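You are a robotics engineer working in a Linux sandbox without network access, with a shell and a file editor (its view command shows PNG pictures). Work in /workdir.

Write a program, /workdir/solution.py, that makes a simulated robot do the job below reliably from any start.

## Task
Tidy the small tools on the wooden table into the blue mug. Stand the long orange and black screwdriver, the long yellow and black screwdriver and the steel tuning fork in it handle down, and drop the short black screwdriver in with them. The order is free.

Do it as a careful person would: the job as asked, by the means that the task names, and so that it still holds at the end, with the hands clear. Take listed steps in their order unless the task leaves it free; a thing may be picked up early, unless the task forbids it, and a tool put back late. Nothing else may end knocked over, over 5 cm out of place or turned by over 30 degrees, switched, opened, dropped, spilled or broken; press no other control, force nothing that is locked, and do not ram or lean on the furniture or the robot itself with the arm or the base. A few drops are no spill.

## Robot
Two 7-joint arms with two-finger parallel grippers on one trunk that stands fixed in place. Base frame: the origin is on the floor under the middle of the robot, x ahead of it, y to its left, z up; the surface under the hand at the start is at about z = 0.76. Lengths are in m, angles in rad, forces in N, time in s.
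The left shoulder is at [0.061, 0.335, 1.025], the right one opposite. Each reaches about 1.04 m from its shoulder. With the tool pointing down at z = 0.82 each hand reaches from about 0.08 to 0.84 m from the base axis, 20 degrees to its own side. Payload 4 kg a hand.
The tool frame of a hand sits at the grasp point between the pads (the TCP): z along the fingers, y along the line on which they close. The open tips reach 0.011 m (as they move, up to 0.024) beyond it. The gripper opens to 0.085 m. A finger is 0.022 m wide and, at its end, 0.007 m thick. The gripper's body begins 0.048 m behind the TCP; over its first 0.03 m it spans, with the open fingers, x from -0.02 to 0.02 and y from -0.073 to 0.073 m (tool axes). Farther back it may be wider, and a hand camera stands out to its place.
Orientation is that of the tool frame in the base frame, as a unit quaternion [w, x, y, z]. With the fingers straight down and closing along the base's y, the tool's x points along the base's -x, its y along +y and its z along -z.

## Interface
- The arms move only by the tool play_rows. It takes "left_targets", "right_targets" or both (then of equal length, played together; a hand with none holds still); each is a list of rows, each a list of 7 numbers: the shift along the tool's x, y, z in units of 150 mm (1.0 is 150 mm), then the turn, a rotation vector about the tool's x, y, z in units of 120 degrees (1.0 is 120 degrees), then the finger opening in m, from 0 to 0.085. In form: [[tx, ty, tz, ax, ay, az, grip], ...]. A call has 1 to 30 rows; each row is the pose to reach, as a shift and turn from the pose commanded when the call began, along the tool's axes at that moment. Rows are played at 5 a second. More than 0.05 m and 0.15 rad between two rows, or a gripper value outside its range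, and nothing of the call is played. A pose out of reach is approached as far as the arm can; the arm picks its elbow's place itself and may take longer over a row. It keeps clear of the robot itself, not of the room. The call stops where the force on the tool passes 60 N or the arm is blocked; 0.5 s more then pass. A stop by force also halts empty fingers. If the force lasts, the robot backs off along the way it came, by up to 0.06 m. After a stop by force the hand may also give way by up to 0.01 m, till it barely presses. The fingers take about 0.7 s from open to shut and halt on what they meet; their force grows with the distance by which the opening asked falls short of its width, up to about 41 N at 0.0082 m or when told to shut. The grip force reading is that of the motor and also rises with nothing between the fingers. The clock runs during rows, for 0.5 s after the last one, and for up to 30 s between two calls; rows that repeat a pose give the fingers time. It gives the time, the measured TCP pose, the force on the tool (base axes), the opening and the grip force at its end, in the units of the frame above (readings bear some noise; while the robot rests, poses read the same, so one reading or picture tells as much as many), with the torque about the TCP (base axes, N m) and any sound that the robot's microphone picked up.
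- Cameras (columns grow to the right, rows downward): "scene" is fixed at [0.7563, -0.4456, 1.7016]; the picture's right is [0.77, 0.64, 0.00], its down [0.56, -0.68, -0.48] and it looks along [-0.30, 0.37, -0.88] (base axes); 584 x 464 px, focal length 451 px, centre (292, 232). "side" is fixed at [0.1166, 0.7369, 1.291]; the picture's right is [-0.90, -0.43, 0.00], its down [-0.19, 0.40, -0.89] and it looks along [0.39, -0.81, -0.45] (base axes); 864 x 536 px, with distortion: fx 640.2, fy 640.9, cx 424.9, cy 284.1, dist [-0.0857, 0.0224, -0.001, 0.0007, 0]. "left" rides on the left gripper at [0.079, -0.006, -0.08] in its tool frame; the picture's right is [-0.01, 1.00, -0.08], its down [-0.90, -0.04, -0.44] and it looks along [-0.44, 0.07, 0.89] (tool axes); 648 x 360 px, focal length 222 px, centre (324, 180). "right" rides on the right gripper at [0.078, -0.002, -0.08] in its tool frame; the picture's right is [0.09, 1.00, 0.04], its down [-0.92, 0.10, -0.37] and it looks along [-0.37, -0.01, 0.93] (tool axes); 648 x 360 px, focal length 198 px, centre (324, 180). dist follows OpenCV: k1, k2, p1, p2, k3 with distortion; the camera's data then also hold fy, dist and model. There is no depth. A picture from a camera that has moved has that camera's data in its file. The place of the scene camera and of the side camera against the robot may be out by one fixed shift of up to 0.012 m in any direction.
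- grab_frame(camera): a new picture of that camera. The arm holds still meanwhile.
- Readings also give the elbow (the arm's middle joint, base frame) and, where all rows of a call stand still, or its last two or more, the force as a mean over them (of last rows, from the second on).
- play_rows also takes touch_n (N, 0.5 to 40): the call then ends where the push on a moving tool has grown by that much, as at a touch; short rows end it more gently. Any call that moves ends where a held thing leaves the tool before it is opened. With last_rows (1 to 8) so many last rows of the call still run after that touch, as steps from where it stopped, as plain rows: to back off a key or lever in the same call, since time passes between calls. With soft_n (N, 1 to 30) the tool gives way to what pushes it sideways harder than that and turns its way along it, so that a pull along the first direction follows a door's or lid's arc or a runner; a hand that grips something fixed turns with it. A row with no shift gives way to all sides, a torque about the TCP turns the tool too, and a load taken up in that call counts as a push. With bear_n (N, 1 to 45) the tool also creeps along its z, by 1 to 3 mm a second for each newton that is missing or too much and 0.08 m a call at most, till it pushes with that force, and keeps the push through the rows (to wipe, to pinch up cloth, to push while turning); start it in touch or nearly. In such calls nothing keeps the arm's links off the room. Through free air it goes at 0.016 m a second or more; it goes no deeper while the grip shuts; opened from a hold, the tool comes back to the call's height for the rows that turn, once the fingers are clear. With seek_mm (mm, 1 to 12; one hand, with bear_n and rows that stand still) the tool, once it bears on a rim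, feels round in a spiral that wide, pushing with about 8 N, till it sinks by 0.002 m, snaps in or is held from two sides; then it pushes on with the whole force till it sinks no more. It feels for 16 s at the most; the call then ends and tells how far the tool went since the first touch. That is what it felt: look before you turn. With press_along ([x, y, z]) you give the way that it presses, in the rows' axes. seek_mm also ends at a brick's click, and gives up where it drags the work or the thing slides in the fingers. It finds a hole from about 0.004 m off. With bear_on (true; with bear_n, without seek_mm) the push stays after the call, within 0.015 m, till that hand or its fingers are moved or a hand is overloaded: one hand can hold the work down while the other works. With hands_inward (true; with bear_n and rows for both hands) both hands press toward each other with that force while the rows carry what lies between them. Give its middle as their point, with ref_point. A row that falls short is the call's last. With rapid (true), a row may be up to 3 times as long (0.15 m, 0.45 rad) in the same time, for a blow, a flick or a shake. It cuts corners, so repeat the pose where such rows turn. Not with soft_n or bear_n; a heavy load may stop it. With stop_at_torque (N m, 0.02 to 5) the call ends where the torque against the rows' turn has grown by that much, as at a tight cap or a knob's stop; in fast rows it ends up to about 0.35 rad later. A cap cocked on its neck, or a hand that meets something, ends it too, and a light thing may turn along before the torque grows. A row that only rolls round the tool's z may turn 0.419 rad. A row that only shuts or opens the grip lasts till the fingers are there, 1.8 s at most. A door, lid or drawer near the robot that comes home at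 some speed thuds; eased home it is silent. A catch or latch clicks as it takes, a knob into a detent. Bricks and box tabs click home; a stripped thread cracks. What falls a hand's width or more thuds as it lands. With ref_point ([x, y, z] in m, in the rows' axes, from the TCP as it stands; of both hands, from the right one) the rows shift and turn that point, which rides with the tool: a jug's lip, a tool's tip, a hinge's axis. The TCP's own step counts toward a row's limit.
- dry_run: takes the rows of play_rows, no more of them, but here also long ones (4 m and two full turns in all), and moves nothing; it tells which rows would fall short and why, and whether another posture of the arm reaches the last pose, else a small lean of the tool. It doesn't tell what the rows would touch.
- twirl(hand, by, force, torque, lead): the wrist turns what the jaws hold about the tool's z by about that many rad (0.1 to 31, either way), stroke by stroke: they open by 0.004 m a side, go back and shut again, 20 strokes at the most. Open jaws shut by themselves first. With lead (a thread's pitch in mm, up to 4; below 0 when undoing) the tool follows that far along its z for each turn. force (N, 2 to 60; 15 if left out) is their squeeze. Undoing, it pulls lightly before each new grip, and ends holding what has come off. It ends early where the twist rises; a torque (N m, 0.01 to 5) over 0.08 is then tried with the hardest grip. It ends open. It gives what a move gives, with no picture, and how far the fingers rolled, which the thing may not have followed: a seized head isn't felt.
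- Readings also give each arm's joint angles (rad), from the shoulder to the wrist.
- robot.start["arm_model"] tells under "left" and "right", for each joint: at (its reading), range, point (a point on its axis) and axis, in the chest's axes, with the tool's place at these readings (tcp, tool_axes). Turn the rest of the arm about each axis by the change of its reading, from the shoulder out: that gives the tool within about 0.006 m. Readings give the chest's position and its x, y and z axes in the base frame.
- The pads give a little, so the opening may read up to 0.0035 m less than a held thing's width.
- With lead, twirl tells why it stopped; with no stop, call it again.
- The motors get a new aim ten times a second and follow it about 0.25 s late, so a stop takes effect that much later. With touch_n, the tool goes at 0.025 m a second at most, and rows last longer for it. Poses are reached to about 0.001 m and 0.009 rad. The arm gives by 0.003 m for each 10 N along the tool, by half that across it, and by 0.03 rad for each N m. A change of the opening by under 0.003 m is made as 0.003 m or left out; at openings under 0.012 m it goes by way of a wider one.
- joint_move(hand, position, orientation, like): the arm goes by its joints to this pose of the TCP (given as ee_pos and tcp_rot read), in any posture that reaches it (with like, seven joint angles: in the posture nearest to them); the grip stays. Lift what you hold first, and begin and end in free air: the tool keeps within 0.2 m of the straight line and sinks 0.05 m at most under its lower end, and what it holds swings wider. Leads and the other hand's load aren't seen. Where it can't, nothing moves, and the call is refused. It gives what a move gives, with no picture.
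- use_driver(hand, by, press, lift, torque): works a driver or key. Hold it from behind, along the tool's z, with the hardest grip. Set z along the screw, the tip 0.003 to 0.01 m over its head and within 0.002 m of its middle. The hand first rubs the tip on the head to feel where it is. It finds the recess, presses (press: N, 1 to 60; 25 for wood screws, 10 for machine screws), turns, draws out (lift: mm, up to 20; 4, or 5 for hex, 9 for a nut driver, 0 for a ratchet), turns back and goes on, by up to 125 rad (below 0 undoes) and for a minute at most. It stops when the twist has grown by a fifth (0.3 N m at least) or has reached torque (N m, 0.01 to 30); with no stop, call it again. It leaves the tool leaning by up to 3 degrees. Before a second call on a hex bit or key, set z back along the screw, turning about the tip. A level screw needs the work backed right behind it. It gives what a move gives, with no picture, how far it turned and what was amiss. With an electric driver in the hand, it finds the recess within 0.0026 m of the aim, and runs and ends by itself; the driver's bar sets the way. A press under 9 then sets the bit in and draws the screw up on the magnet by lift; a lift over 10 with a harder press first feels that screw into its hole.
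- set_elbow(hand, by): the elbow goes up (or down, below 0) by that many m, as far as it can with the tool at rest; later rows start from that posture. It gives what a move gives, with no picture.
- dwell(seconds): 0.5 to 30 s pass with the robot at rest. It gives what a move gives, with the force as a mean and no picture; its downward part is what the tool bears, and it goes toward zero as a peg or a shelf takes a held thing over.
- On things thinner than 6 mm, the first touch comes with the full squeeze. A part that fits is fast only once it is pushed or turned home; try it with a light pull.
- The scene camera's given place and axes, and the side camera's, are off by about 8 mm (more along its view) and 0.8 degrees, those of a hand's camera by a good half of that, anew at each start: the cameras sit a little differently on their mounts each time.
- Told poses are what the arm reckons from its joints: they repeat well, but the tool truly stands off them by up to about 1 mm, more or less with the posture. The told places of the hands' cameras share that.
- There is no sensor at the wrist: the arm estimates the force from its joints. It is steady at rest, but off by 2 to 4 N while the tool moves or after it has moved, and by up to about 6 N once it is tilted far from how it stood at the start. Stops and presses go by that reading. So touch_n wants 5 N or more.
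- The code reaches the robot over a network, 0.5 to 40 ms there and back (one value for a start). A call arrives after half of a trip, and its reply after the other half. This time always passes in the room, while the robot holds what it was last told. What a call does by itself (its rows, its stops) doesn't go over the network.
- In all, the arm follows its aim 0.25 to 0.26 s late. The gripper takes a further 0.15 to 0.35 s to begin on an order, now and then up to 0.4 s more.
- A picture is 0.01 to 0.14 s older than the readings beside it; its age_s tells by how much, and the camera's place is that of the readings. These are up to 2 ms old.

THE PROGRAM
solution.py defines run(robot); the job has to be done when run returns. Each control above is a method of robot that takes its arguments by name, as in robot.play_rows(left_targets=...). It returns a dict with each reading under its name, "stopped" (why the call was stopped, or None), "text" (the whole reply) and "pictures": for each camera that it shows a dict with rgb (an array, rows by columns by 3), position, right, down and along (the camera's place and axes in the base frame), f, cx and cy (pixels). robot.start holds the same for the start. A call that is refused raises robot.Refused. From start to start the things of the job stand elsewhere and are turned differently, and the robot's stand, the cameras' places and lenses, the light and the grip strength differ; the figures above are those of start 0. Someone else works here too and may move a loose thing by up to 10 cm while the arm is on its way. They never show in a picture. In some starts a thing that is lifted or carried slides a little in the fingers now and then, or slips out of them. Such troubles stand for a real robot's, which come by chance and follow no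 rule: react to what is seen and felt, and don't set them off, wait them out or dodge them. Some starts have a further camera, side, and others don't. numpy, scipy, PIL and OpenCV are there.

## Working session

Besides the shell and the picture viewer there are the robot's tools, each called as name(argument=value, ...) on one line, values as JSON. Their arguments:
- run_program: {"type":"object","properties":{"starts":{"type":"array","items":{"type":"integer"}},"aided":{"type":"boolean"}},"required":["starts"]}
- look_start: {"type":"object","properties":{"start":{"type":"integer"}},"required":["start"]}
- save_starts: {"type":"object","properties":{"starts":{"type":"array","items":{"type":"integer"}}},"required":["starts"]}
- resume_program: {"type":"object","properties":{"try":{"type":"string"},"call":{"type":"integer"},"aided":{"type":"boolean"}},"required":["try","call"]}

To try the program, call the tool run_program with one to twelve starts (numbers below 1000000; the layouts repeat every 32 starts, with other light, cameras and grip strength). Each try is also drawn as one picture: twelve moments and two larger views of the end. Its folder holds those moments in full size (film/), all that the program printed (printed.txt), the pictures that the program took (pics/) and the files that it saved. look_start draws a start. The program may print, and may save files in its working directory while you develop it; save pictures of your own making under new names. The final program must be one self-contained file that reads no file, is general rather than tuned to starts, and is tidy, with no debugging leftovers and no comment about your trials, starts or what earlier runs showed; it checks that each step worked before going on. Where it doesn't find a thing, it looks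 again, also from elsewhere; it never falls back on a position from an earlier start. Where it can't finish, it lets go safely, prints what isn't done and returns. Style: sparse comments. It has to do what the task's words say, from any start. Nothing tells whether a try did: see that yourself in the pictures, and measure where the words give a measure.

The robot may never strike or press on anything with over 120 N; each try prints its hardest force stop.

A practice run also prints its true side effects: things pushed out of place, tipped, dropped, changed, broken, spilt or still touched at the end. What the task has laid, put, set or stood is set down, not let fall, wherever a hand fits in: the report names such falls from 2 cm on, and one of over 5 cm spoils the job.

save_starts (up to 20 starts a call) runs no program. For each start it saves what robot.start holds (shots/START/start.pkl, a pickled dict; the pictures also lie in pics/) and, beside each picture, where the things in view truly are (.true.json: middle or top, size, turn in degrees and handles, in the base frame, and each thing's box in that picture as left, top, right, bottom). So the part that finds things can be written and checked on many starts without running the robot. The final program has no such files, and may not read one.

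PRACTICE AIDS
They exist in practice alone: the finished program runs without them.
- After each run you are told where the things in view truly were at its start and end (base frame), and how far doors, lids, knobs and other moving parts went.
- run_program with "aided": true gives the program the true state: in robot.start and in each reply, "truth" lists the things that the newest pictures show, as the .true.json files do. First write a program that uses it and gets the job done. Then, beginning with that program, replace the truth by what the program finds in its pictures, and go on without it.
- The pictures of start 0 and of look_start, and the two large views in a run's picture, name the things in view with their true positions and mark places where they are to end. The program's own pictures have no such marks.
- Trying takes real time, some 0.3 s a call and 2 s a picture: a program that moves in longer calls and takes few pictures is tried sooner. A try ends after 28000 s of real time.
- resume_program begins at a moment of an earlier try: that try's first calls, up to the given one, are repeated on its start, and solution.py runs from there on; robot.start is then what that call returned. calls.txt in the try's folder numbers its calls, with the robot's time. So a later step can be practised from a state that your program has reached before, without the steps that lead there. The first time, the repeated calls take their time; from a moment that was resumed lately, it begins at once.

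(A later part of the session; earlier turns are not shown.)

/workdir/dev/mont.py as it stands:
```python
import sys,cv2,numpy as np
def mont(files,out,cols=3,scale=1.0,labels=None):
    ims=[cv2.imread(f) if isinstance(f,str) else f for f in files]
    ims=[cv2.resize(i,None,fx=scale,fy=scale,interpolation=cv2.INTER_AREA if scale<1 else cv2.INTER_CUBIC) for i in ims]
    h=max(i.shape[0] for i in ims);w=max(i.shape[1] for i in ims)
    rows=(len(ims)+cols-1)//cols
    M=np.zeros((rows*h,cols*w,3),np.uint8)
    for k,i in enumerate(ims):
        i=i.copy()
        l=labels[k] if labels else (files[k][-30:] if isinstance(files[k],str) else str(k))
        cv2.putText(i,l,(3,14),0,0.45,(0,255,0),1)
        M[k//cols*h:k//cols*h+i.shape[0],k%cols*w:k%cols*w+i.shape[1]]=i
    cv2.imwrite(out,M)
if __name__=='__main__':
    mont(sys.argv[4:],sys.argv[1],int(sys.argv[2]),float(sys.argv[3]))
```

View /tmp/a.jpg

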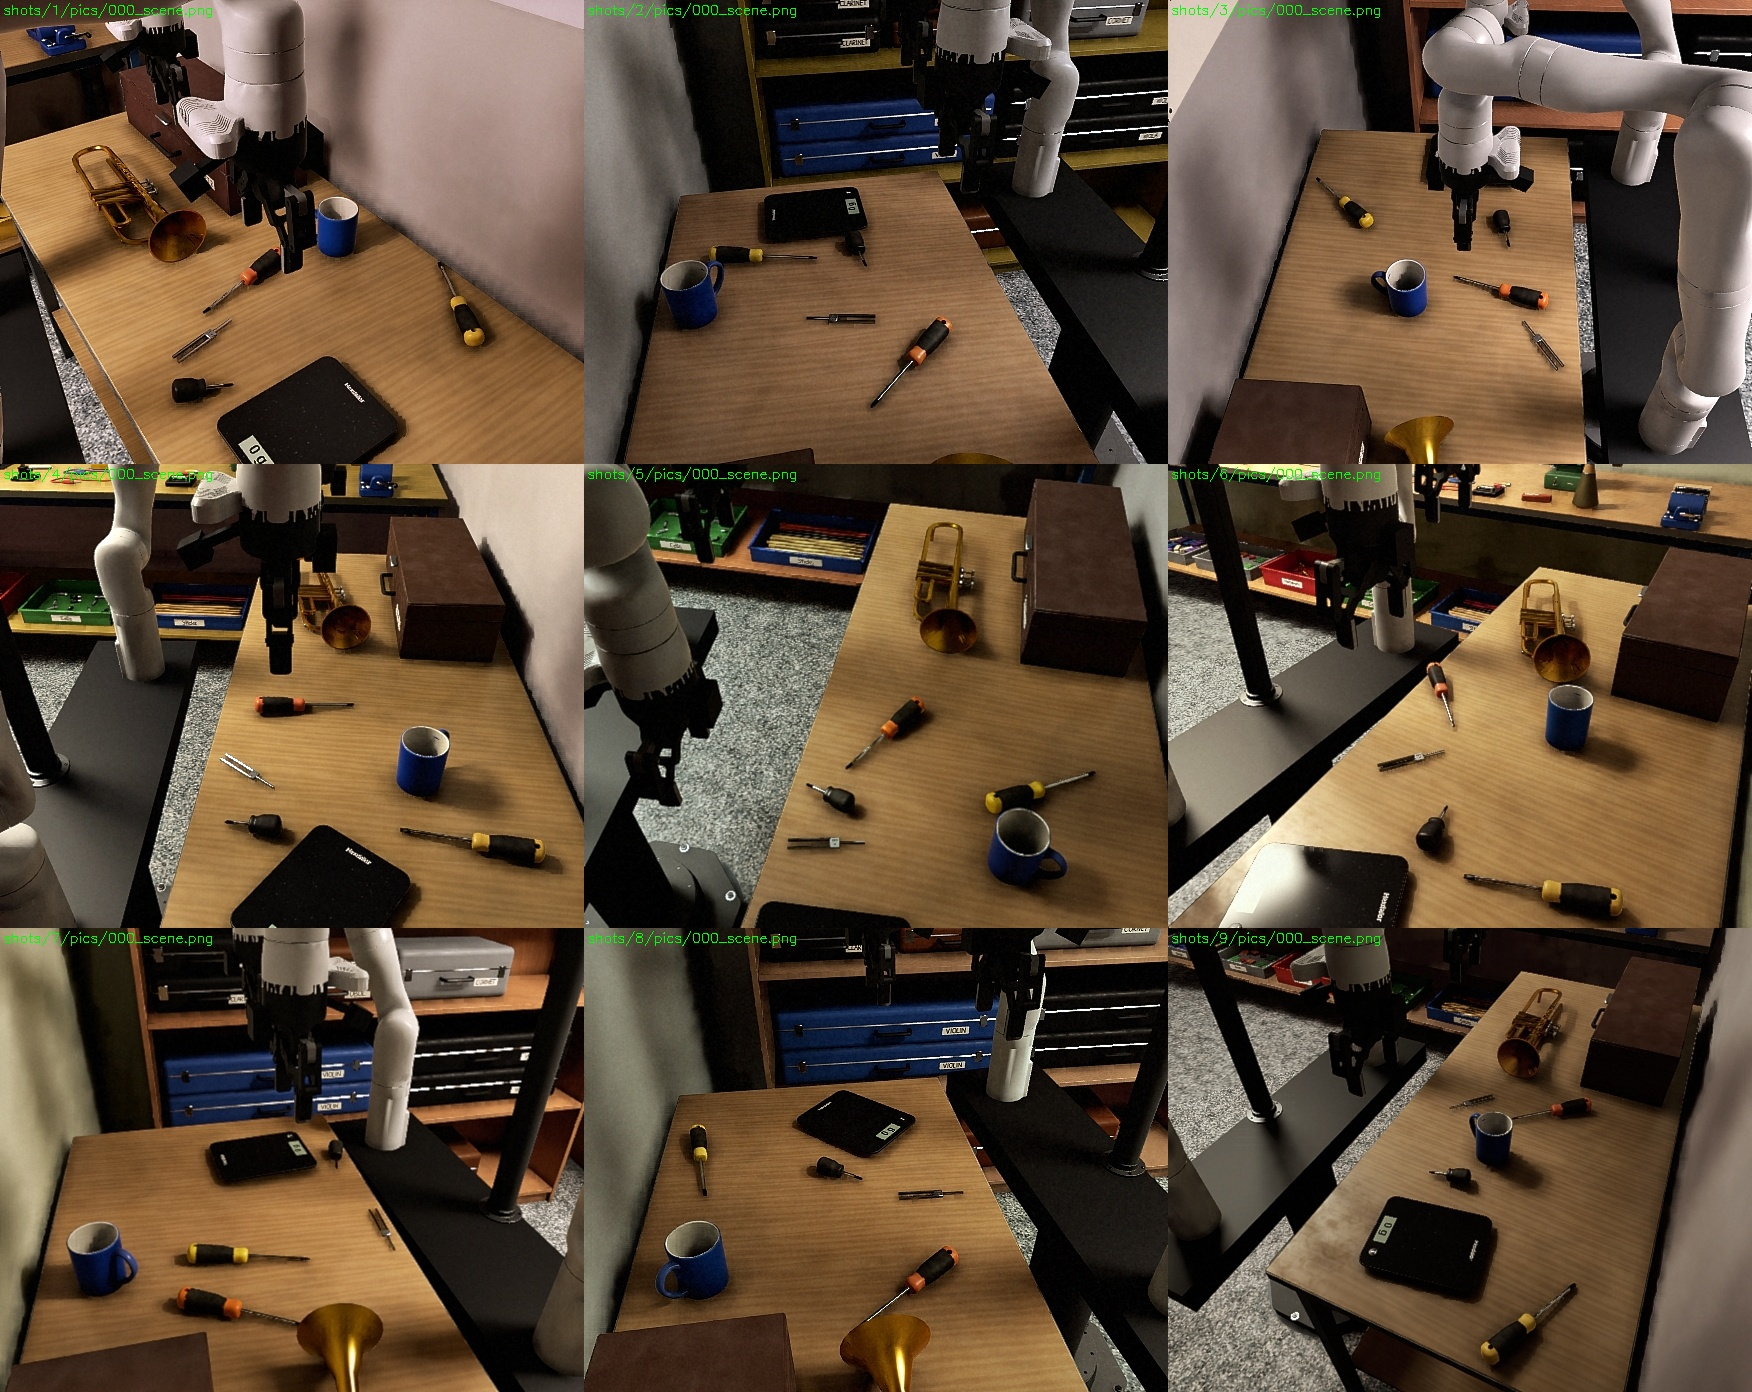

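View /tmp/b.jpg

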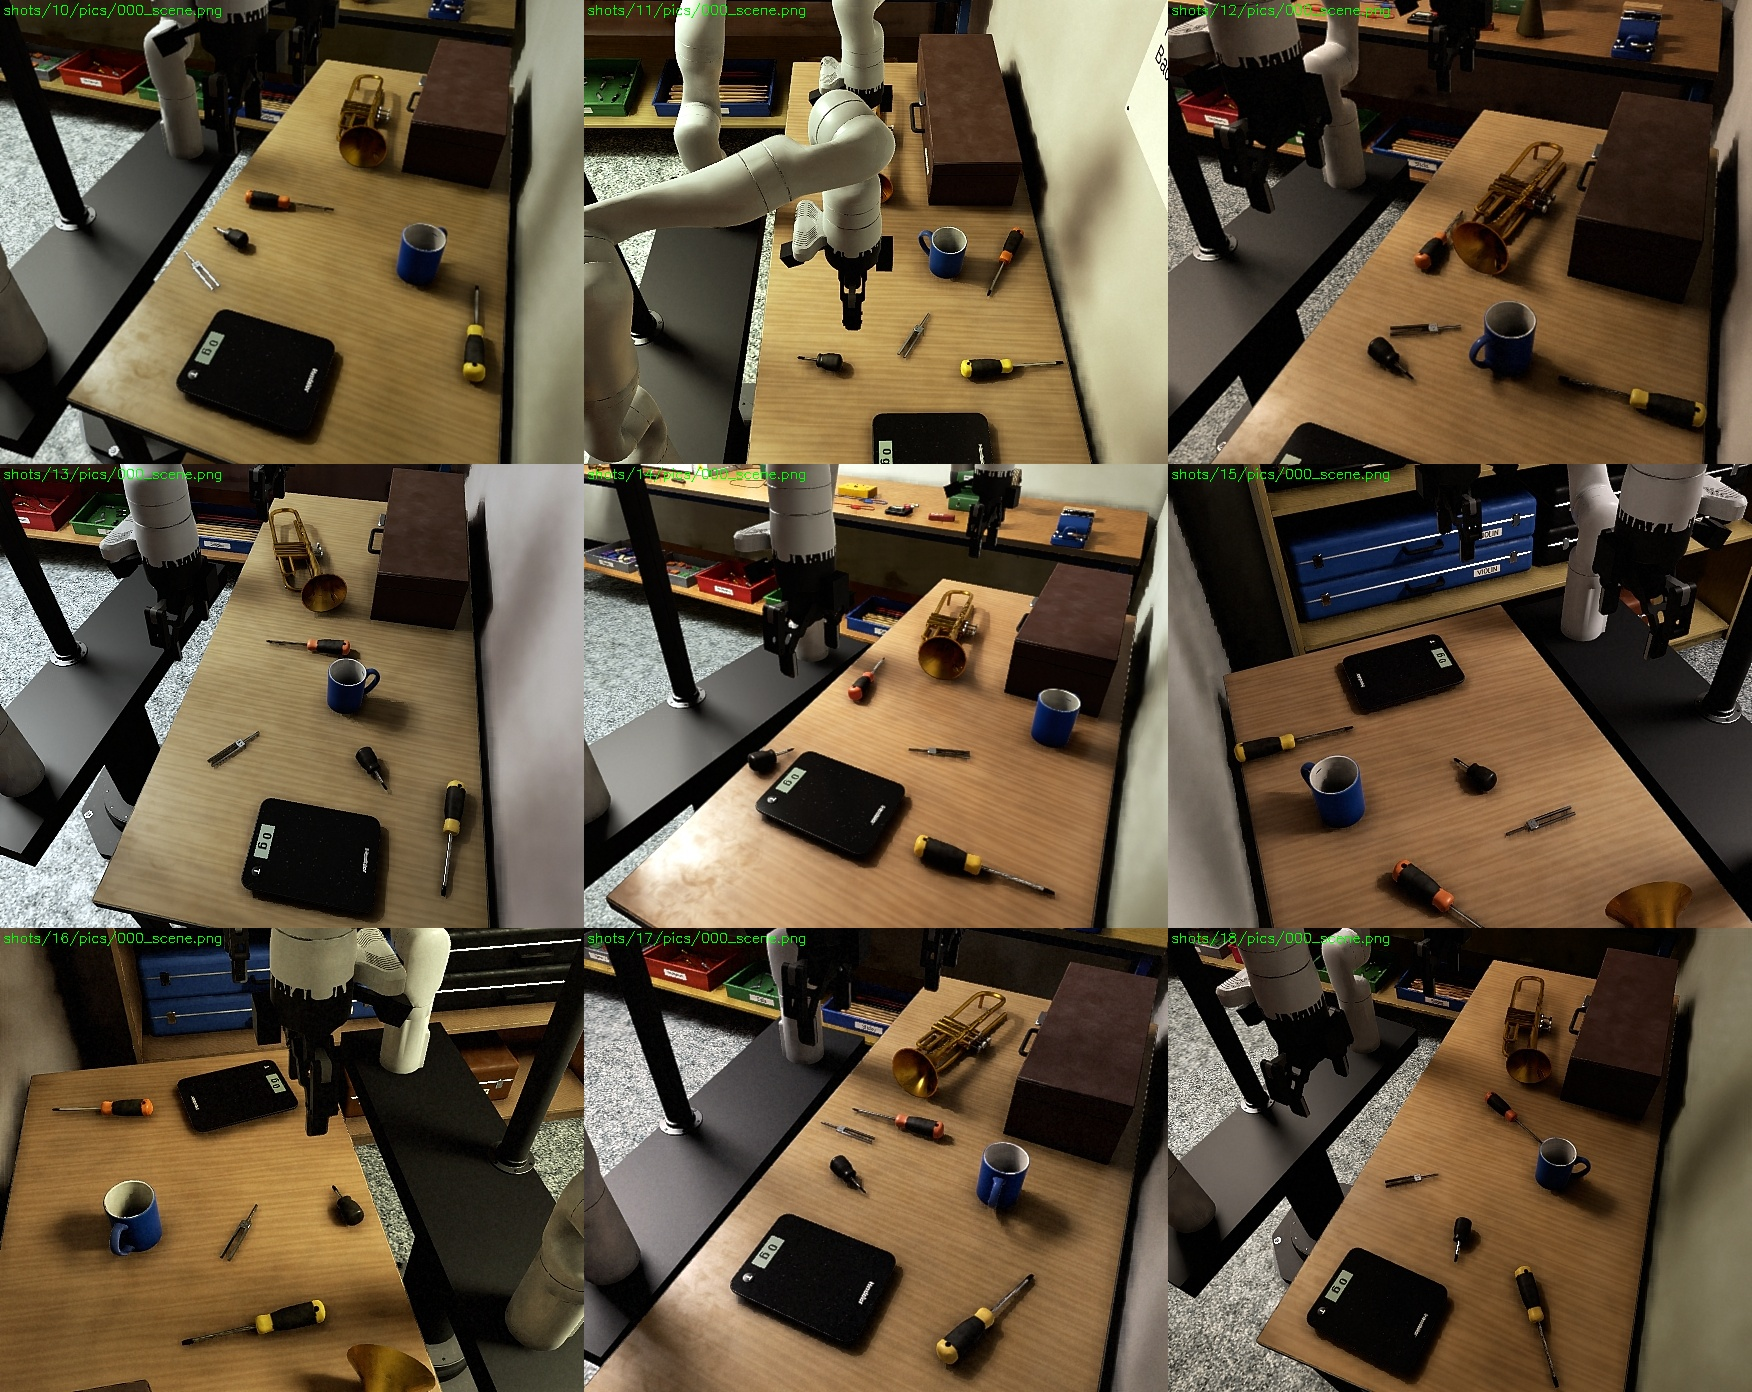

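```bash
cd /workdir; python3 dev/mont.py /tmp/a.jpg 3 1 shots/{1,5,7,12,14,16}/pics/000_left.png shots/{1,5,7,12,14,16}/pics/000_right.png; python3 dev/mont.py /tmp/b.jpg 2 1 shots/{1,5,7,12}/pics/000_side.png
```

```text
(no output)
```

View /tmp/a.jpg

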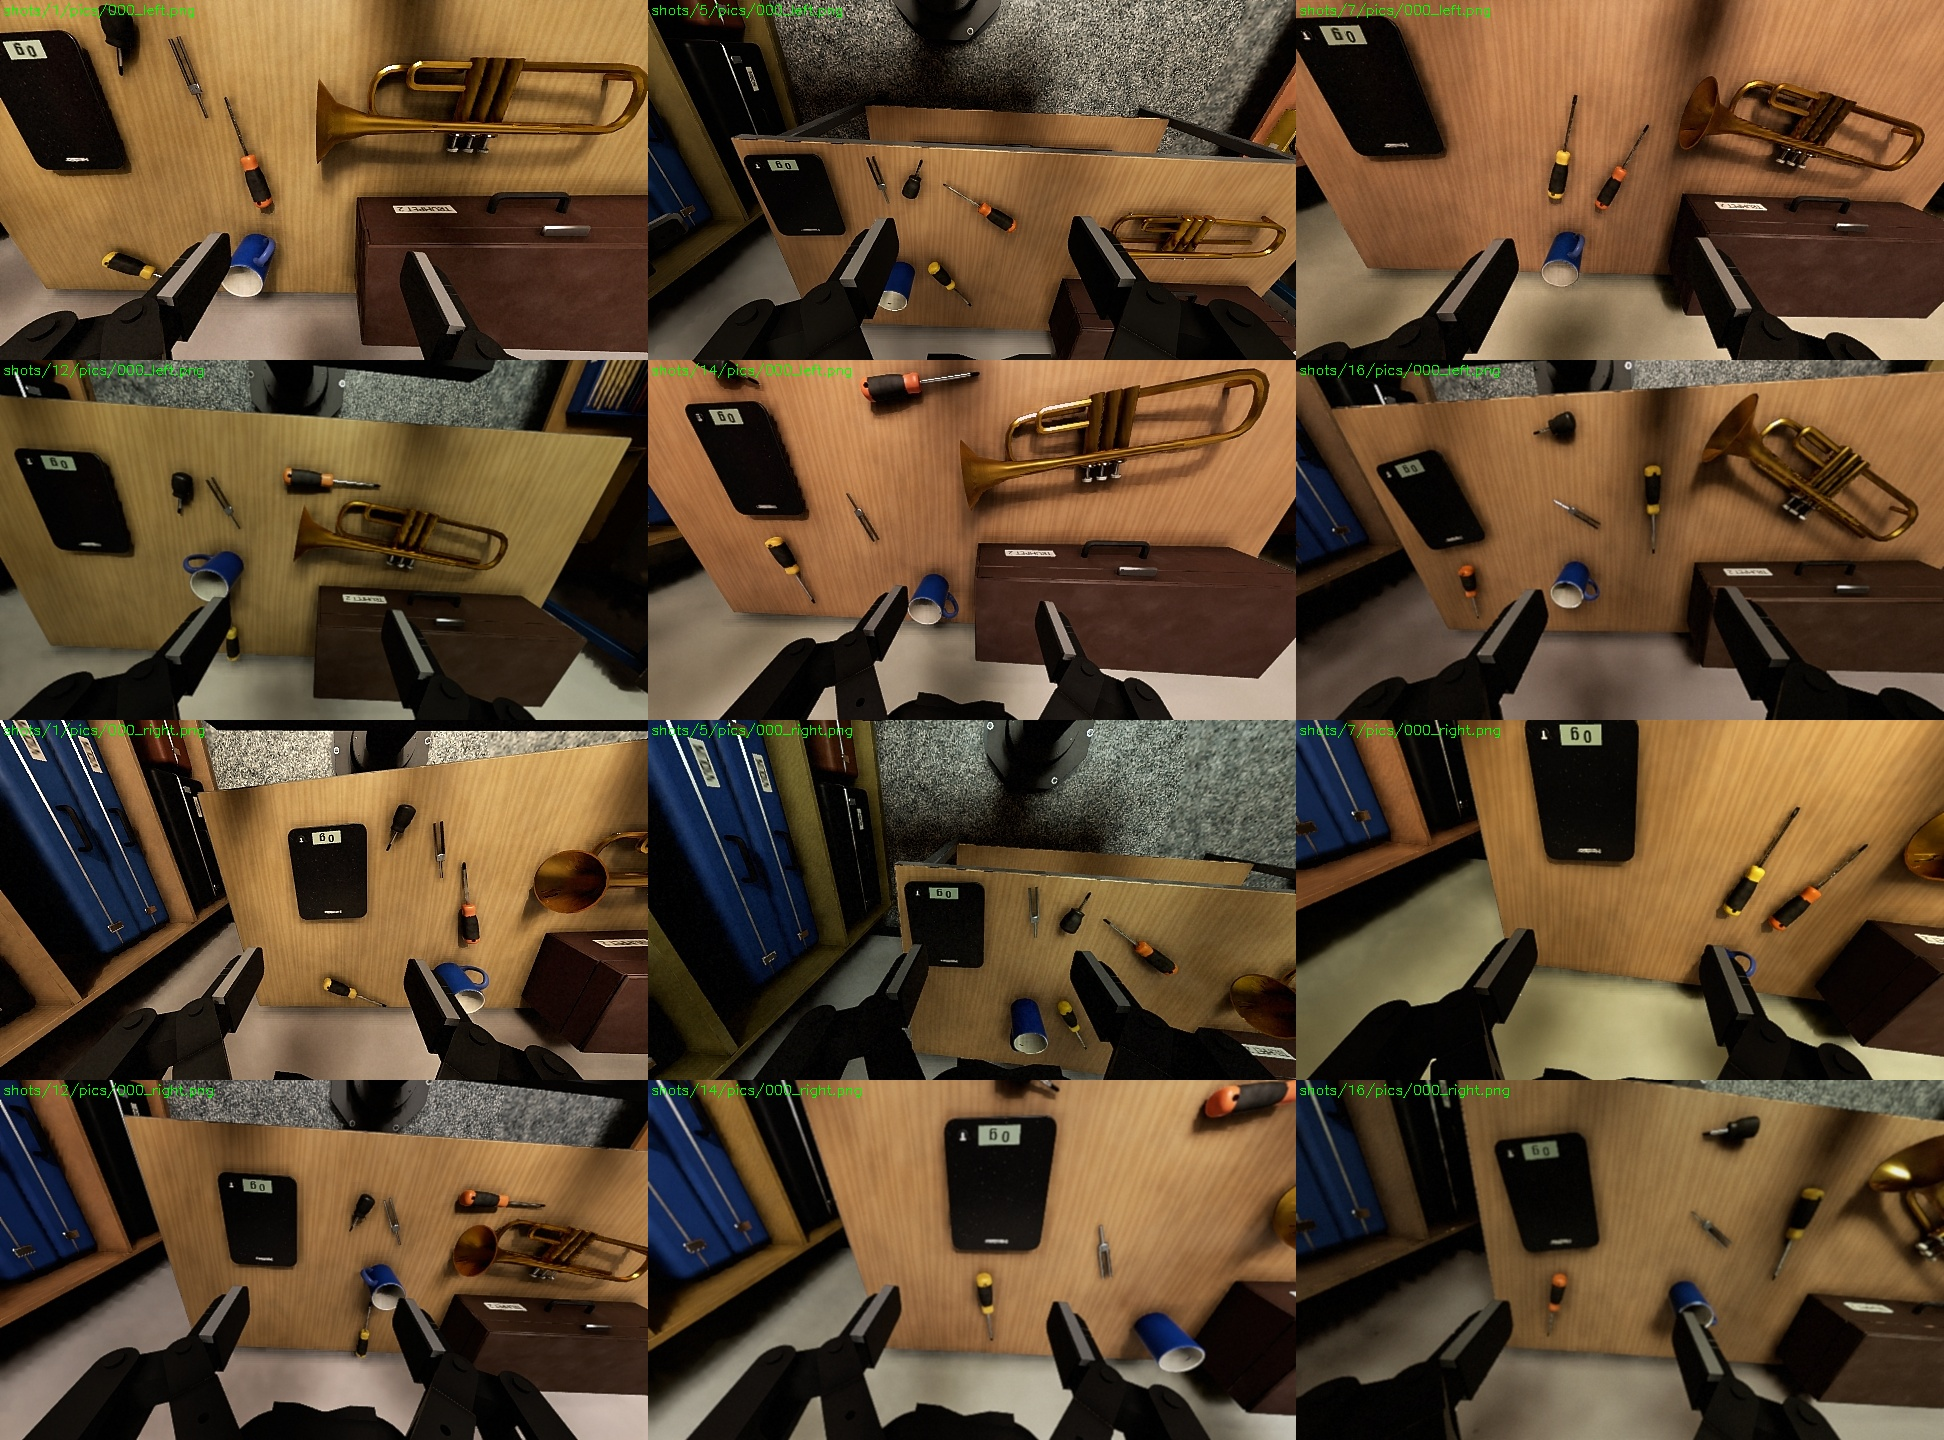

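View /tmp/b.jpg

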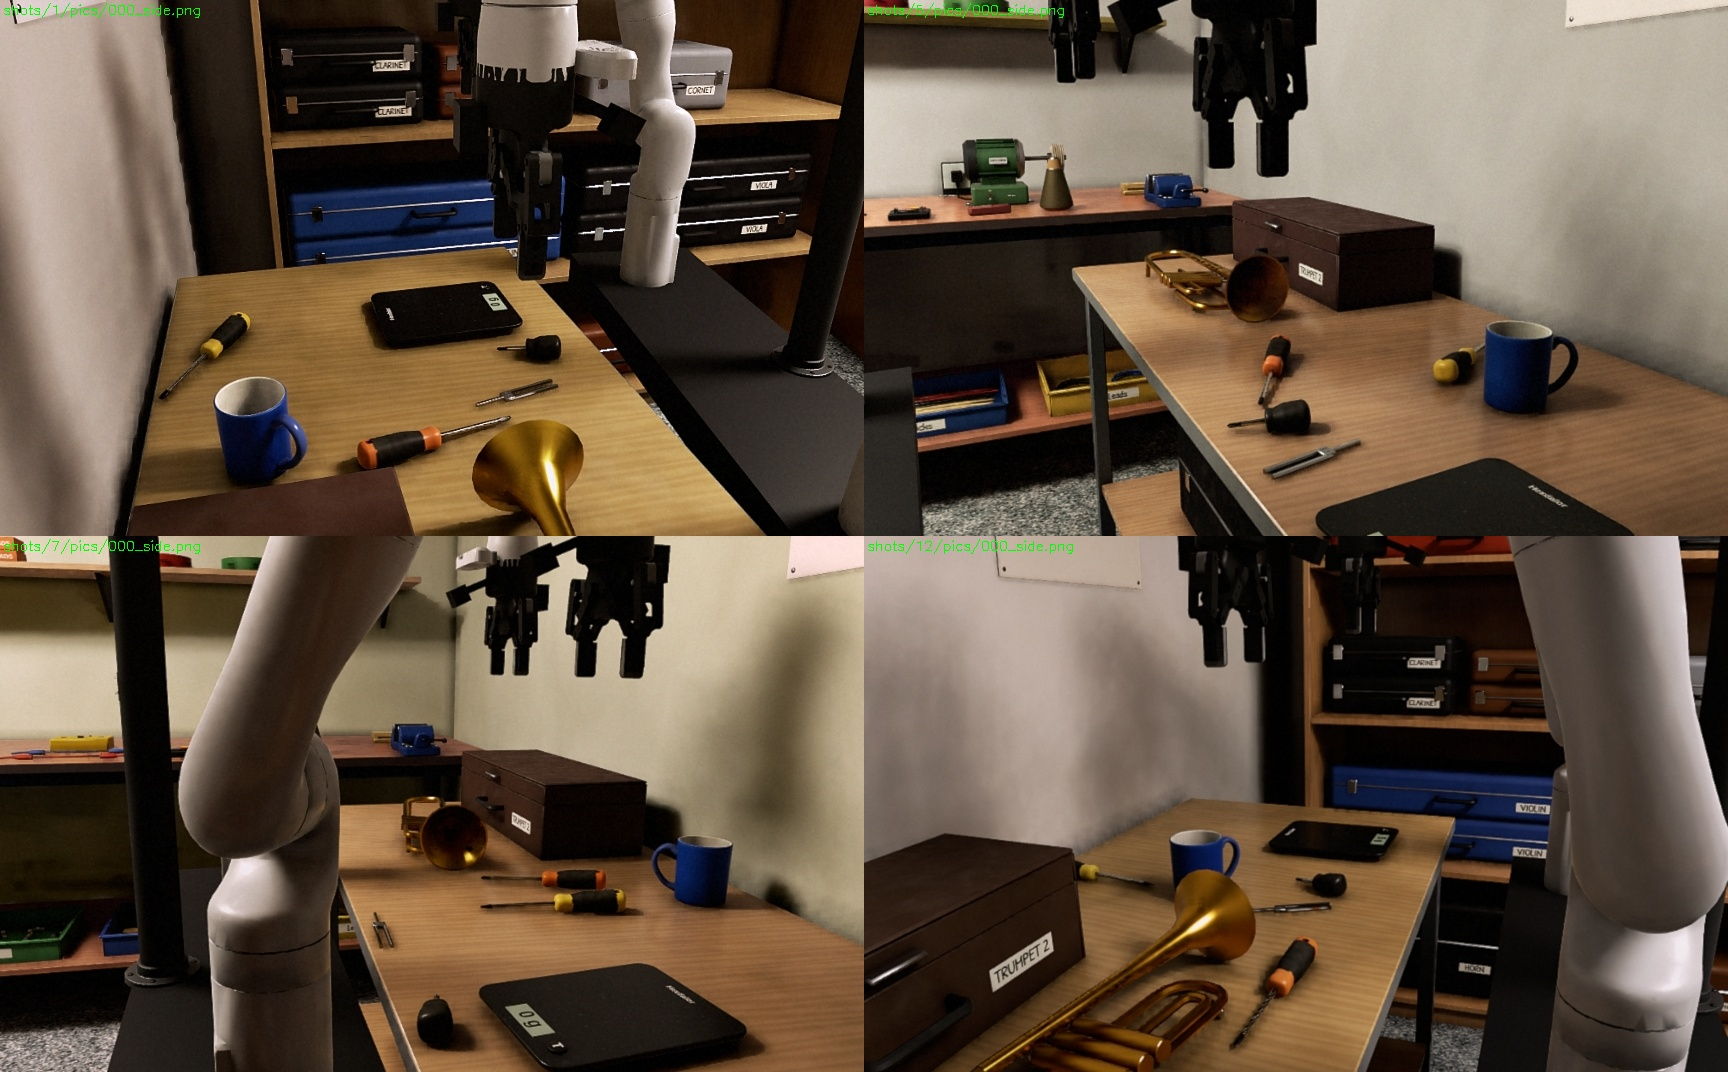

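```bash
cd /workdir; cat > dev/base.py <<'E'
import numpy as np, cv2, pickle, time
from scipy.spatial.transform import Rotation as Rot
def unit(v):
    v=np.asarray(v,float); return v/np.linalg.norm(v)
def qmat(q): return Rot.from_quat([q[1],q[2],q[3],q[0]]).as_matrix()
def mquat(R):
    q=Rot.from_matrix(R).as_quat(); return [float(q[3]),float(q[0]),float(q[1]),float(q[2])]
def rv(v): return Rot.from_rotvec(v).as_matrix()
def frame(z,x):
    z=unit(z); x=unit(np.asarray(x,float)-z*np.dot(x,z)); return np.column_stack([x,np.cross(z,x),z])
Z=np.array([0,0,1.])
DOWN=frame(-Z,[-1,0,0])
def hdir(deg): return np.array([np.cos(np.radians(deg)),np.sin(np.radians(deg)),0])
class Bot:
    def __init__(s,robot):
        s.r=robot; s.last=robot.start; s.T={}; s.shots=[]
        s.cmd={h:(np.array(s.last[h+'_ee_pos']),qmat(s.last[h+'_tcp_rot'])) for h in('left','right')}
        s.grip={h:min(0.085,s.last[h+'_width']) for h in s.cmd}
        s.note(robot.start)
    def note(s,o):
        if 'left_ee_pos' in o: s.last=o
        t=o.get('truth')
        if t:
            for x in (t['things'] if isinstance(t,dict) else t): s.T[x['name']]=x
        return o
    def pose(s,h): return np.array(s.last[h+'_ee_pos']),qmat(s.last[h+'_tcp_rot'])
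    def move(s,h,p=None,R=None,g=None,v=0.04,w=0.13,hold=0,**kw):
        p0,R0=s.cmd[h]
        p=p0 if p is None else np.array(p,float); R=R0 if R is None else R
        if g is not None: s.grip[h]=g
        r=Rot.from_matrix(R0.T@R).as_rotvec()
        n=max(1,int(np.ceil(max(np.linalg.norm(p-p0)/v,np.linalg.norm(r)/w))))
        P=[(p0+(p-p0)*k/n,R0@rv(r*k/n)) for k in range(1,n+1)]+[(p,R)]*hold
        for i in range(0,len(P),30):
            pc,Rc=s.cmd[h]
            rows=[[*map(float,Rc.T@(a-pc)/0.15),*map(float,Rot.from_matrix(Rc.T@b).as_rotvec()/np.radians(120)),float(s.grip[h])] for a,b in P[i:i+30]]
            o=s.note(s.r.play_rows(**{h+'_targets':rows},**kw))
            s.cmd[h]=P[i:i+30][-1]
            if o['stopped']:
                print('STOP',o['stopped']); s.cmd[h]=s.pose(h); break
        e=np.linalg.norm(s.pose(h)[0]-s.cmd[h][0])
        if e>0.003: print('off by',e, o['text'][:300])
        return o
    def jmove(s,h,p,R,like=None):
        kw={} if like is None else dict(like=[float(x) for x in like])
        o=s.note(s.r.joint_move(hand=h,position=[float(x) for x in p],orientation=mquat(R),**kw))
        s.cmd[h]=(np.array(p,float),R)
        if o['stopped']: print('JSTOP',o['stopped']); s.cmd[h]=s.pose(h)
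        return o
    def shot(s,c,tag=''):
        o=s.note(s.r.grab_frame(camera=c))
        s.shots.append(dict(tag=tag,cam=c,pic=o['pictures'][c],pose={h:s.pose(h) for h in s.cmd},width={h:s.last[h+'_width'] for h in s.cmd},truth=dict(s.T)))
        return o
    def save(s): pickle.dump(s.shots,open('shots.pkl','wb'))
E
cat dev/base.py > solution.py; cat >> solution.py <<'E'
def run(robot):
    b=Bot(robot)
    print([a for a in dir(robot) if not a.startswith('_')])
    print(robot.start['truth'])
    o=b.move('left',[0.4,0.25,1.1]); print(o.keys(), o['text'], list(o.get('pictures',{})))
    o=b.shot('left'); print(o.keys(),o['text'])
    def close(h,n,ht,yaw):
        t=b.T[n]; c=np.array(t['centre'])
        R=rv(Z*np.radians(yaw))@DOWN
        p=c+Z*ht-R[:,0]*0.075
        b.move(h,[p[0],p[1],1.0],R); b.move(h,p,R); b.shot(h,n); b.move(h,[p[0],p[1],1.0],R)
    close('left','cross screwdriver',0.035,74)
    close('left','mug',0.08,0)
    b.move('left',[0.4,0.3,1.1],DOWN)
    close('right','tuning fork',0.025,5)
    close('right','stubby screwdriver',0.035,-79)
    close('right','flat screwdriver',0.035,-164+180*1)
    o=b.move('right',[0.45,-0.1,1.05],DOWN); print(o['text'])
    o=robot.dry_run(right_targets=[[-4,0,0,0,0,0,0.08]]); print(o)
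    R=frame([0,-1,0.3],[0,0,1])
    o=b.jmove('left',[0.45,0.1,1.08],R); print(o['text'])
    for g in (0.085,0.04,0.0):
        b.move('right',g=g,hold=2)
        b.move('right',R=DOWN); b.shot('left','handside')
        o=b.move('right',R=rv(-Z*np.pi/2)@DOWN); b.shot('left','handfront')
        print(o['text'])
    b.shot('side');b.shot('scene')
    b.save()
E
```

```text
(no output)
```

run_program(starts=[0], aided=true)

```text
start 0: the program crashed; ended at 37 s after 26 calls; force stops 0; side effects: none; picture: runs/002_start0/film.png
truly, at the start (base frame, m): cross screwdriver middle [0.441, 0.273, 0.775], turned -16.0 degrees; mug middle [0.579, 0.101, 0.807], turned 21.0 degrees; flat screwdriver middle [0.775, -0.257, 0.775], turned 106.0 degrees; tuning fork middle [0.343, -0.081, 0.763], turned -85.0 degrees; stubby screwdriver middle [0.502, -0.011, 0.776], turned -169.0 degrees; kitchen scale tare button middle [0.46, -0.355, 0.779], slid to -0.0 (shut 0.0, open 0.002); kitchen scale middle [0.551, -0.308, 0.769], turned -95.0 degrees
truly, at the end (base frame, m): cross screwdriver middle [0.441, 0.273, 0.775], turned -16.0 degrees; mug middle [0.579, 0.101, 0.807], turned 21.0 degrees; flat screwdriver middle [0.775, -0.257, 0.775], turned 106.0 degrees; tuning fork middle [0.343, -0.081, 0.763], turned -85.0 degrees; stubby screwdriver middle [0.502, -0.011, 0.776], turned -169.0 degrees; trumpet middle [0.537, 0.59, 0.818], turned -85.0 degrees
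truly, parts that move: kitchen scale tare button slides from 0 (shut) to 2 (open) mm: -0 at the start, -0 to -0 on the way, -0 at the end; trumpet third valve slides from 0 (shut) to 15 (open) mm: -0 at the start, -0 to -0 on the way, -0 at the end; trumpet second valve slides from 0 (shut) to 15 (open) mm: -0 at the start, -0 to -0 on the way, -0 at the end; trumpet first valve slides from 0 (shut) to 15 (open) mm: -0 at the start, -0 to -0 on the way, -0 at the end
 0.1
right_joint angles: [0.826, 0.979, -0.286, 0.288, 0.255, 1.881, 1.614]
right_elbow: [0.3002, -0.0779, 1.261]
right joints allow a turn about the tool's z of: [4.712, -1.396]
chest position: [0.0, 0.0, 1.0248]
chest axes: [[1.0, 0.0, 0.0], [0.0, 1.0, 0.0], [0.0, 0.0, 1.0]]
{'stopped': None, 'text': 'right hand would fall short: row 1 (row 1: joint 4, 6 at its end (1 is at the shoulder); short by 0.5 m and 0.017 rad; no clear posture reaches the last pose from here)', 'right hand would fall short': 'row 1 (row 1: joint 4, 6 at its end (1 is at the shoulder); short by 0.5 m and 0.017 rad; no clear posture reaches the last pose from here)', 'truth': [{'name': 'cross screwdriver', 'centre': [0.441, 0.273, 0.775], 'size': [0.204, 0.034, 0.031], 'yaw': -16.0, 'tilt': 0, 'foot_top_z': [0.76, 0.79], 'handles': [[0.387, 0.289, 0.775]]}, {'name': 'mug', 'centre': [0.579, 0.101, 0.807], 'size': [0.116, 0.078, 0.095], 'yaw': 21.0, 'tilt': 0, 'foot_top_z': [0.76, 0.855], 'handles': [[0.629, 0.121, 0.815]]}, {'name': 'flat screwdriver', 'centre': [0.775, -0.257, 0.775], 'size': [0.214, 0.034, 0.031], 'yaw': 106.0, 'tilt': 0, 'foot_top_z': [0.76, 0.791], 'handles': [[0.791, -0.315, 0.775]]}, {'name': 'tuning fork', 'centre': [0.343, -0.081, 0.763], 'size': [0.122, 0.02, 0.006], 'yaw': -85.0, 'tilt': 0, 'foot_top_z': [0.76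, 0.766]}, {'name': 'stubby screwdriver', 'centre': [0.502, -0.011, 0.776], 'size': [0.095, 0.036, 0.033], 'yaw': -169.0, 'tilt': 0, 'foot_top_z': [0.76, 0.793], 'handles': [[0.528, -0.006, 0.776]]}, {'name': 'trumpet', 'centre': [0.537, 0.59, 0.818], 'size': [0.449, 0.15, 0.12], 'yaw': -85.0, 'tilt': 5, 'foot_top_z': [0.749, 0.886]}], 'pictures': {}}
Traceback (most recent call last):
  File "solution.py", line 75, in run
    o=b.jmove('left',[0.45,0.1,1.08],R); print(o['text'])
  File "solution.py", line 46, in jmove
    o=s.note(s.r.joint_move(hand=h,position=[float(x) for x in p],orientation=mquat(R),**kw))
             ~~~~~~~~~~~~~~^^^^^^^^^^^^^^^^^^^^^^^^^^^^^^^^^^^^^^^^^^^^^^^^^^^^^^^^^^^^^^^^^
Refused: it found no way there; nothing moved
```

```bash
cd /workdir; ls runs/002_start0 runs/002_start0/*/; cut -c1-330 runs/002_start0/printed.txt | head -60; head -5 runs/002_start0/calls.txt | cut -c1-200
```

```text
runs/002_start0:
calls.txt
film
film.png
pics
printed.txt
solution.py

runs/002_start0/film/:
00_0s.png
01_6s.png
02_6s.png
03_11s.png
04_17s.png
05_17s.png
06_23s.png
07_23s.png
08_29s.png
09_37s.png
10_37s.png
11_37s.png

runs/002_start0/pics/:
000_left.json
000_left.png
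000_right.json
000_right.png
000_scene.json
000_scene.png
000_side.json
000_side.png
002_left.json
002_left.png
006_left.json
006_left.png
011_left.json
011_left.png
017_right.json
017_right.png
022_right.json
022_right.png
027_right.json
027_right.png
['Refused', 'start']
[{'name': 'cross screwdriver', 'centre': [0.441, 0.273, 0.775], 'size': [0.204, 0.034, 0.031], 'yaw': -16.0, 'tilt': 0, 'foot_top_z': [0.76, 0.79], 'handles': [[0.387, 0.289, 0.775]]}, {'name': 'mug', 'centre': [0.579, 0.101, 0.807], 'size': [0.116, 0.078, 0.095], 'yaw': 21.0, 'tilt': 0, 'foot_top_z': [0.76, 0.855], 'handles': [
dict_keys(['stopped', 'text', 't', 'left_ee_pos', 'left_tcp_rot', 'left_contact_force', 'left_torque', 'left_width', 'left_finger_force', 'left_joint angles', 'left_elbow', 'right_ee_pos', 'right_tcp_rot', 'right_contact_force', 'right_torque', 'right_width', 'right_finger_force', 'right_joint angles', 'right_elbow', "left joint
left_ee_pos: [0.3998, 0.2508, 1.0998]
left_tcp_rot: [0.0, -0.001, 1.0, -0.001]
left_contact_force: [0.2, 0.4, -0.3]
left_torque: [0.05, -0.11, -0.01]
left_width: 0.0851
left_finger_force: 0.1
left_joint angles: [-0.023, 0.098, -0.276, 1.587, 0.024, 1.461, 2.885]
left_elbow: [0.099, 0.3368, 1.4439]
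right_ee_pos: [0.4319, -0.1579, 1.149]
right_tcp_rot: [0.0, 0.0, 1.0, 0.0]
right_contact_force: [-0.6, -0.5, -0.1]
right_torque: [0.11, -0.08, 0.02]
right_width: 0.0851
right_finger_force: 0.1
right_joint angles: [-0.07, 0.305, -0.735, 1.244, 0.202, 1.665, 2.52]
right_elbow: [0.182, -0.3449, 1.4271]
left joints allow a turn about the tool's z of: [0.175, -5.934]
chest position: [-0.0001, 0.0, 1.0248]
chest axes: [[1.0, 0.0, 0.0001], [0.0, 1.0, 0.0], [-0.0001, 0.0, 1.0]] []
dict_keys(['stopped', 'text', 'taken', 'truth', 'pictures']) taken
off by 0.13716856376255657 t: 29.1
left_ee_pos: [0.4008, 0.2994, 1.1002]
left_tcp_rot: [0.0, 0.002, 1.0, 0.0]
left_contact_force: [0.5, 1.4, -0.8]
left_torque: [-0.25, -0.01, 0.03]
left_width: 0.0851
left_finger_force: 0.1
left_joint angles: [-0.227, 0.086, -0.342, 1.602, 0.028, 1.461, 3.028]
left_elbow: [0.091, 0.3428, 1.444
off by 0.13711282997479787 t: 31.1
left_ee_pos: [0.4009, 0.2994, 1.1002]
left_tcp_rot: [0.0, 0.002, 1.0, 0.0]
left_contact_force: [0.5, 1.3, -0.8]
left_torque: [-0.25, 0.0, 0.02]
left_width: 0.0851
left_finger_force: 0.0
left_joint angles: [-0.227, 0.086, -0.342, 1.602, 0.028, 1.461, 3.028]
left_elbow: [0.092, 0.343, 1.4441]

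off by 0.13727355864240137 t: 32.9
left_ee_pos: [0.4008, 0.2994, 1.1002]
left_tcp_rot: [0.0, 0.002, 1.0, 0.0]
left_contact_force: [0.8, 1.2, -0.9]
left_torque: [-0.25, 0.08, 0.06]
left_width: 0.0851
left_finger_force: 0.1
left_joint angles: [-0.227, 0.086, -0.342, 1.602, 0.028, 1.459, 3.028]
left_elbow: [0.091, 0.343, 1.4439]
off by 0.2635902312302184 t: 36.7
left_ee_pos: [0.4008, 0.2994, 1.1002]
left_tcp_rot: [0.0, 0.002, 1.0, -0.001]
left_contact_force: [1.0, 0.6, -0.7]
left_torque: [-0.18, 0.13, 0.12]
left_width: 0.0851
left_finger_force: 0.1
left_joint angles: [-0.227, 0.086, -0.342, 1.6, 0.028, 1.461, 3.028]
left_elbow: [0.092, 0.343, 1.4439
1 1.5 s play_rows
2 1.5 s grab_frame
3 4.0 s play_rows
4 5.7 s play_rows
5 5.7 s grab_frame
```

```bash
cd /workdir; python3 dev/mont.py /tmp/a.jpg 2 1.5 runs/002_start0/pics/{006_left,011_left,017_right,022_right}.png
```

```text
(no output)
```

View /tmp/a.jpg

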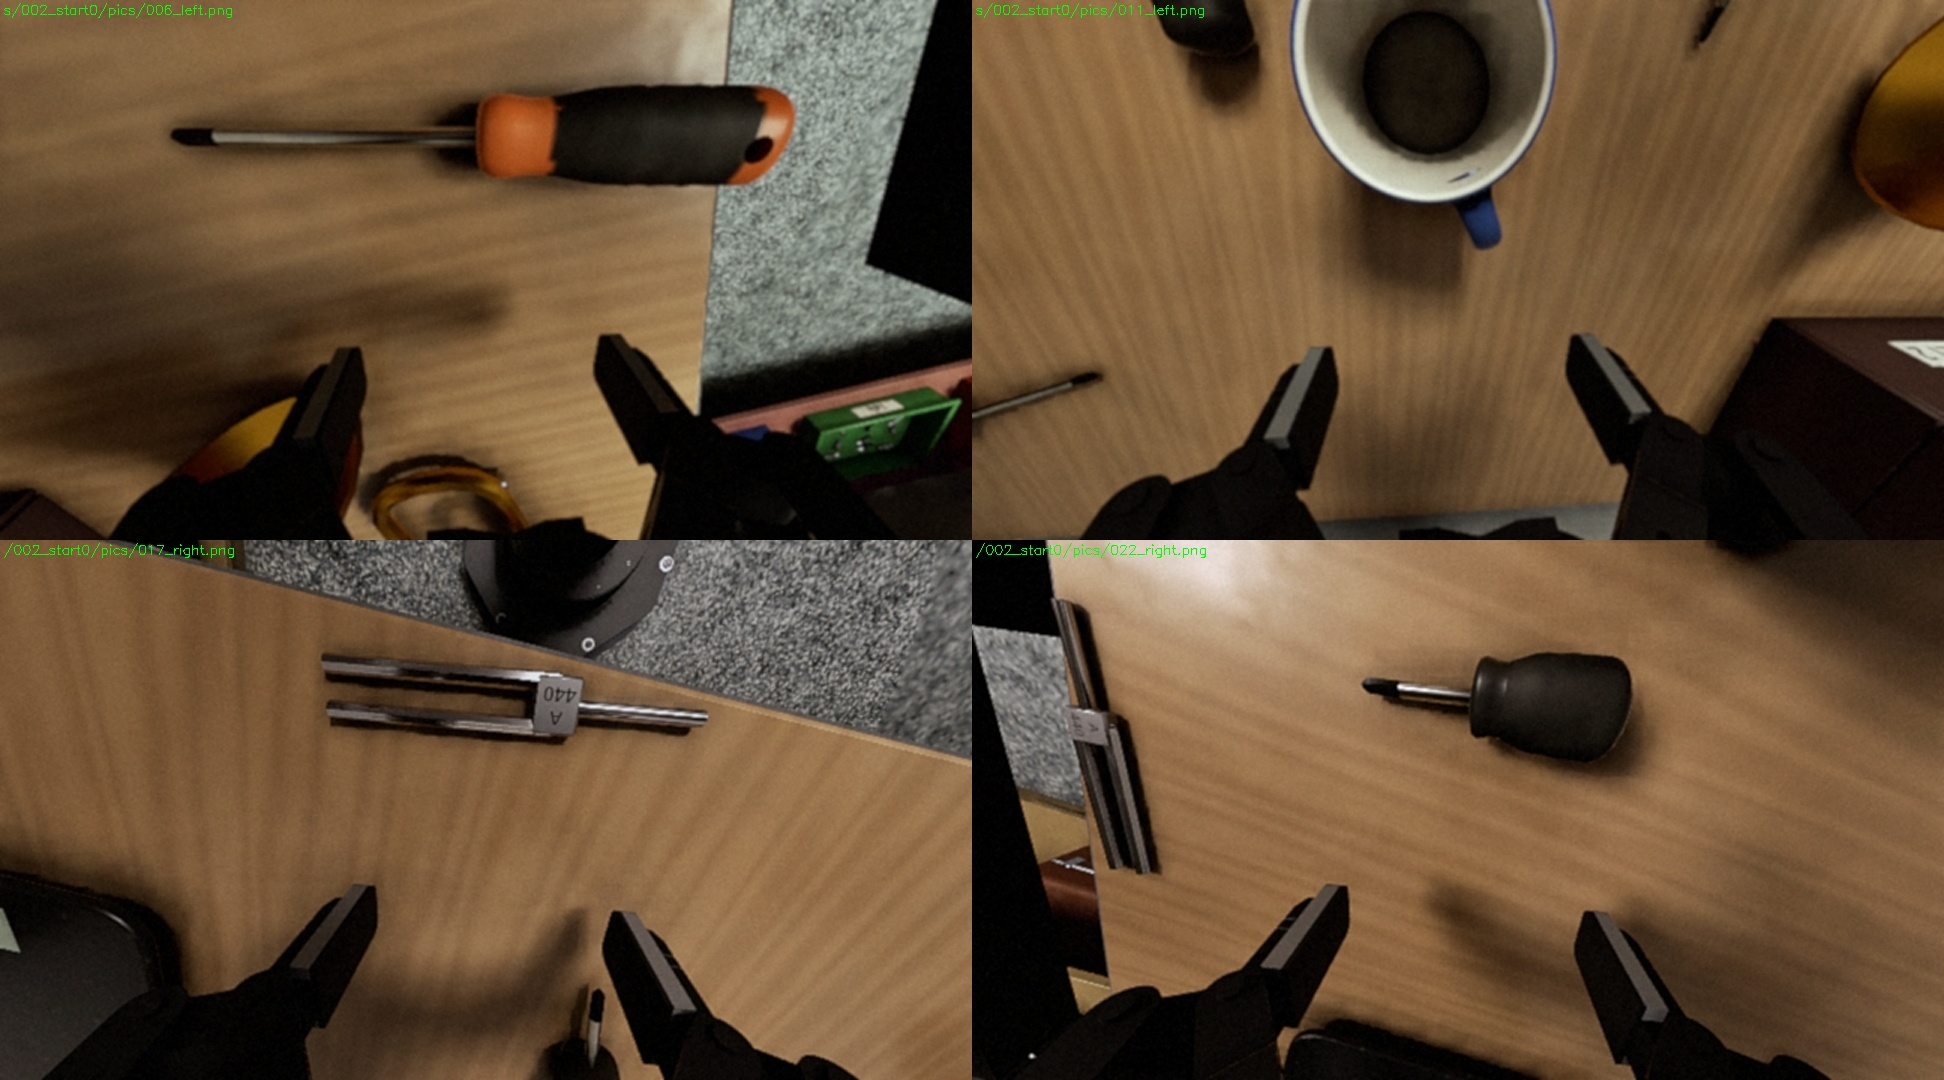

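```bash
cd /workdir; cat > dev/ortho.py <<'E'
import json,cv2,numpy as np
def load(f):
    p={k:(np.array(v) if isinstance(v,list) else v) for k,v in json.load(open(f+'.json')).items()}
    p['rgb']=cv2.imread(f+'.png')[...,::-1].copy(); return p
def proj(p,X):
    d=X-p['position']; z=d@p['along']
    return np.stack([p['cx']+p['f']*(d@p['right'])/z,p['cy']+p['f']*(d@p['down'])/z],-1)-0.5
def ortho(p,c,yaw,L,W,res):
    a=np.array([np.cos(np.radians(yaw)),np.sin(np.radians(yaw)),0]);b=np.array([a[1],-a[0],0])
    u,v=np.meshgrid(np.arange(-L/2,L/2,res),np.arange(-W/2,W/2,res))
    X=np.array(c)+u[...,None]*a+v[...,None]*b
    m=proj(p,X).astype(np.float32)
    im=cv2.remap(p['rgb'][...,::-1],m[...,0],m[...,1],cv2.INTER_CUBIC)
    im=(255*(im/255.)**0.7).astype(np.uint8)
    s=int(round(0.01/res))
    im[::s,::4]=(0,255,0); im[::4,::s]=(0,255,0)
    return im
E
cd dev; python3 -c "
from ortho import *
from mont import mont
d='../runs/002_start0/pics/'
a=ortho(load(d+'006_left'),[0.441,0.273,0.775],-16,0.24,0.06,0.0002)
b=ortho(load(d+'017_right'),[0.343,-0.081,0.765],-85,0.14,0.04,0.0002)
c=ortho(load(d+'022_right'),[0.502,-0.011,0.776],-169,0.14,0.06,0.0002)
m=ortho(load(d+'011_left'),[0.562,0.095,0.855],21,0.1,0.1,0.0002)
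cv2.imwrite('/tmp/a.jpg',np.vstack([a[:,:1200],np.hstack([np.vstack([b[:200,:700],c[:300,:700]]),m[:500,:500]])]))
"
```

```text
(no output)
```

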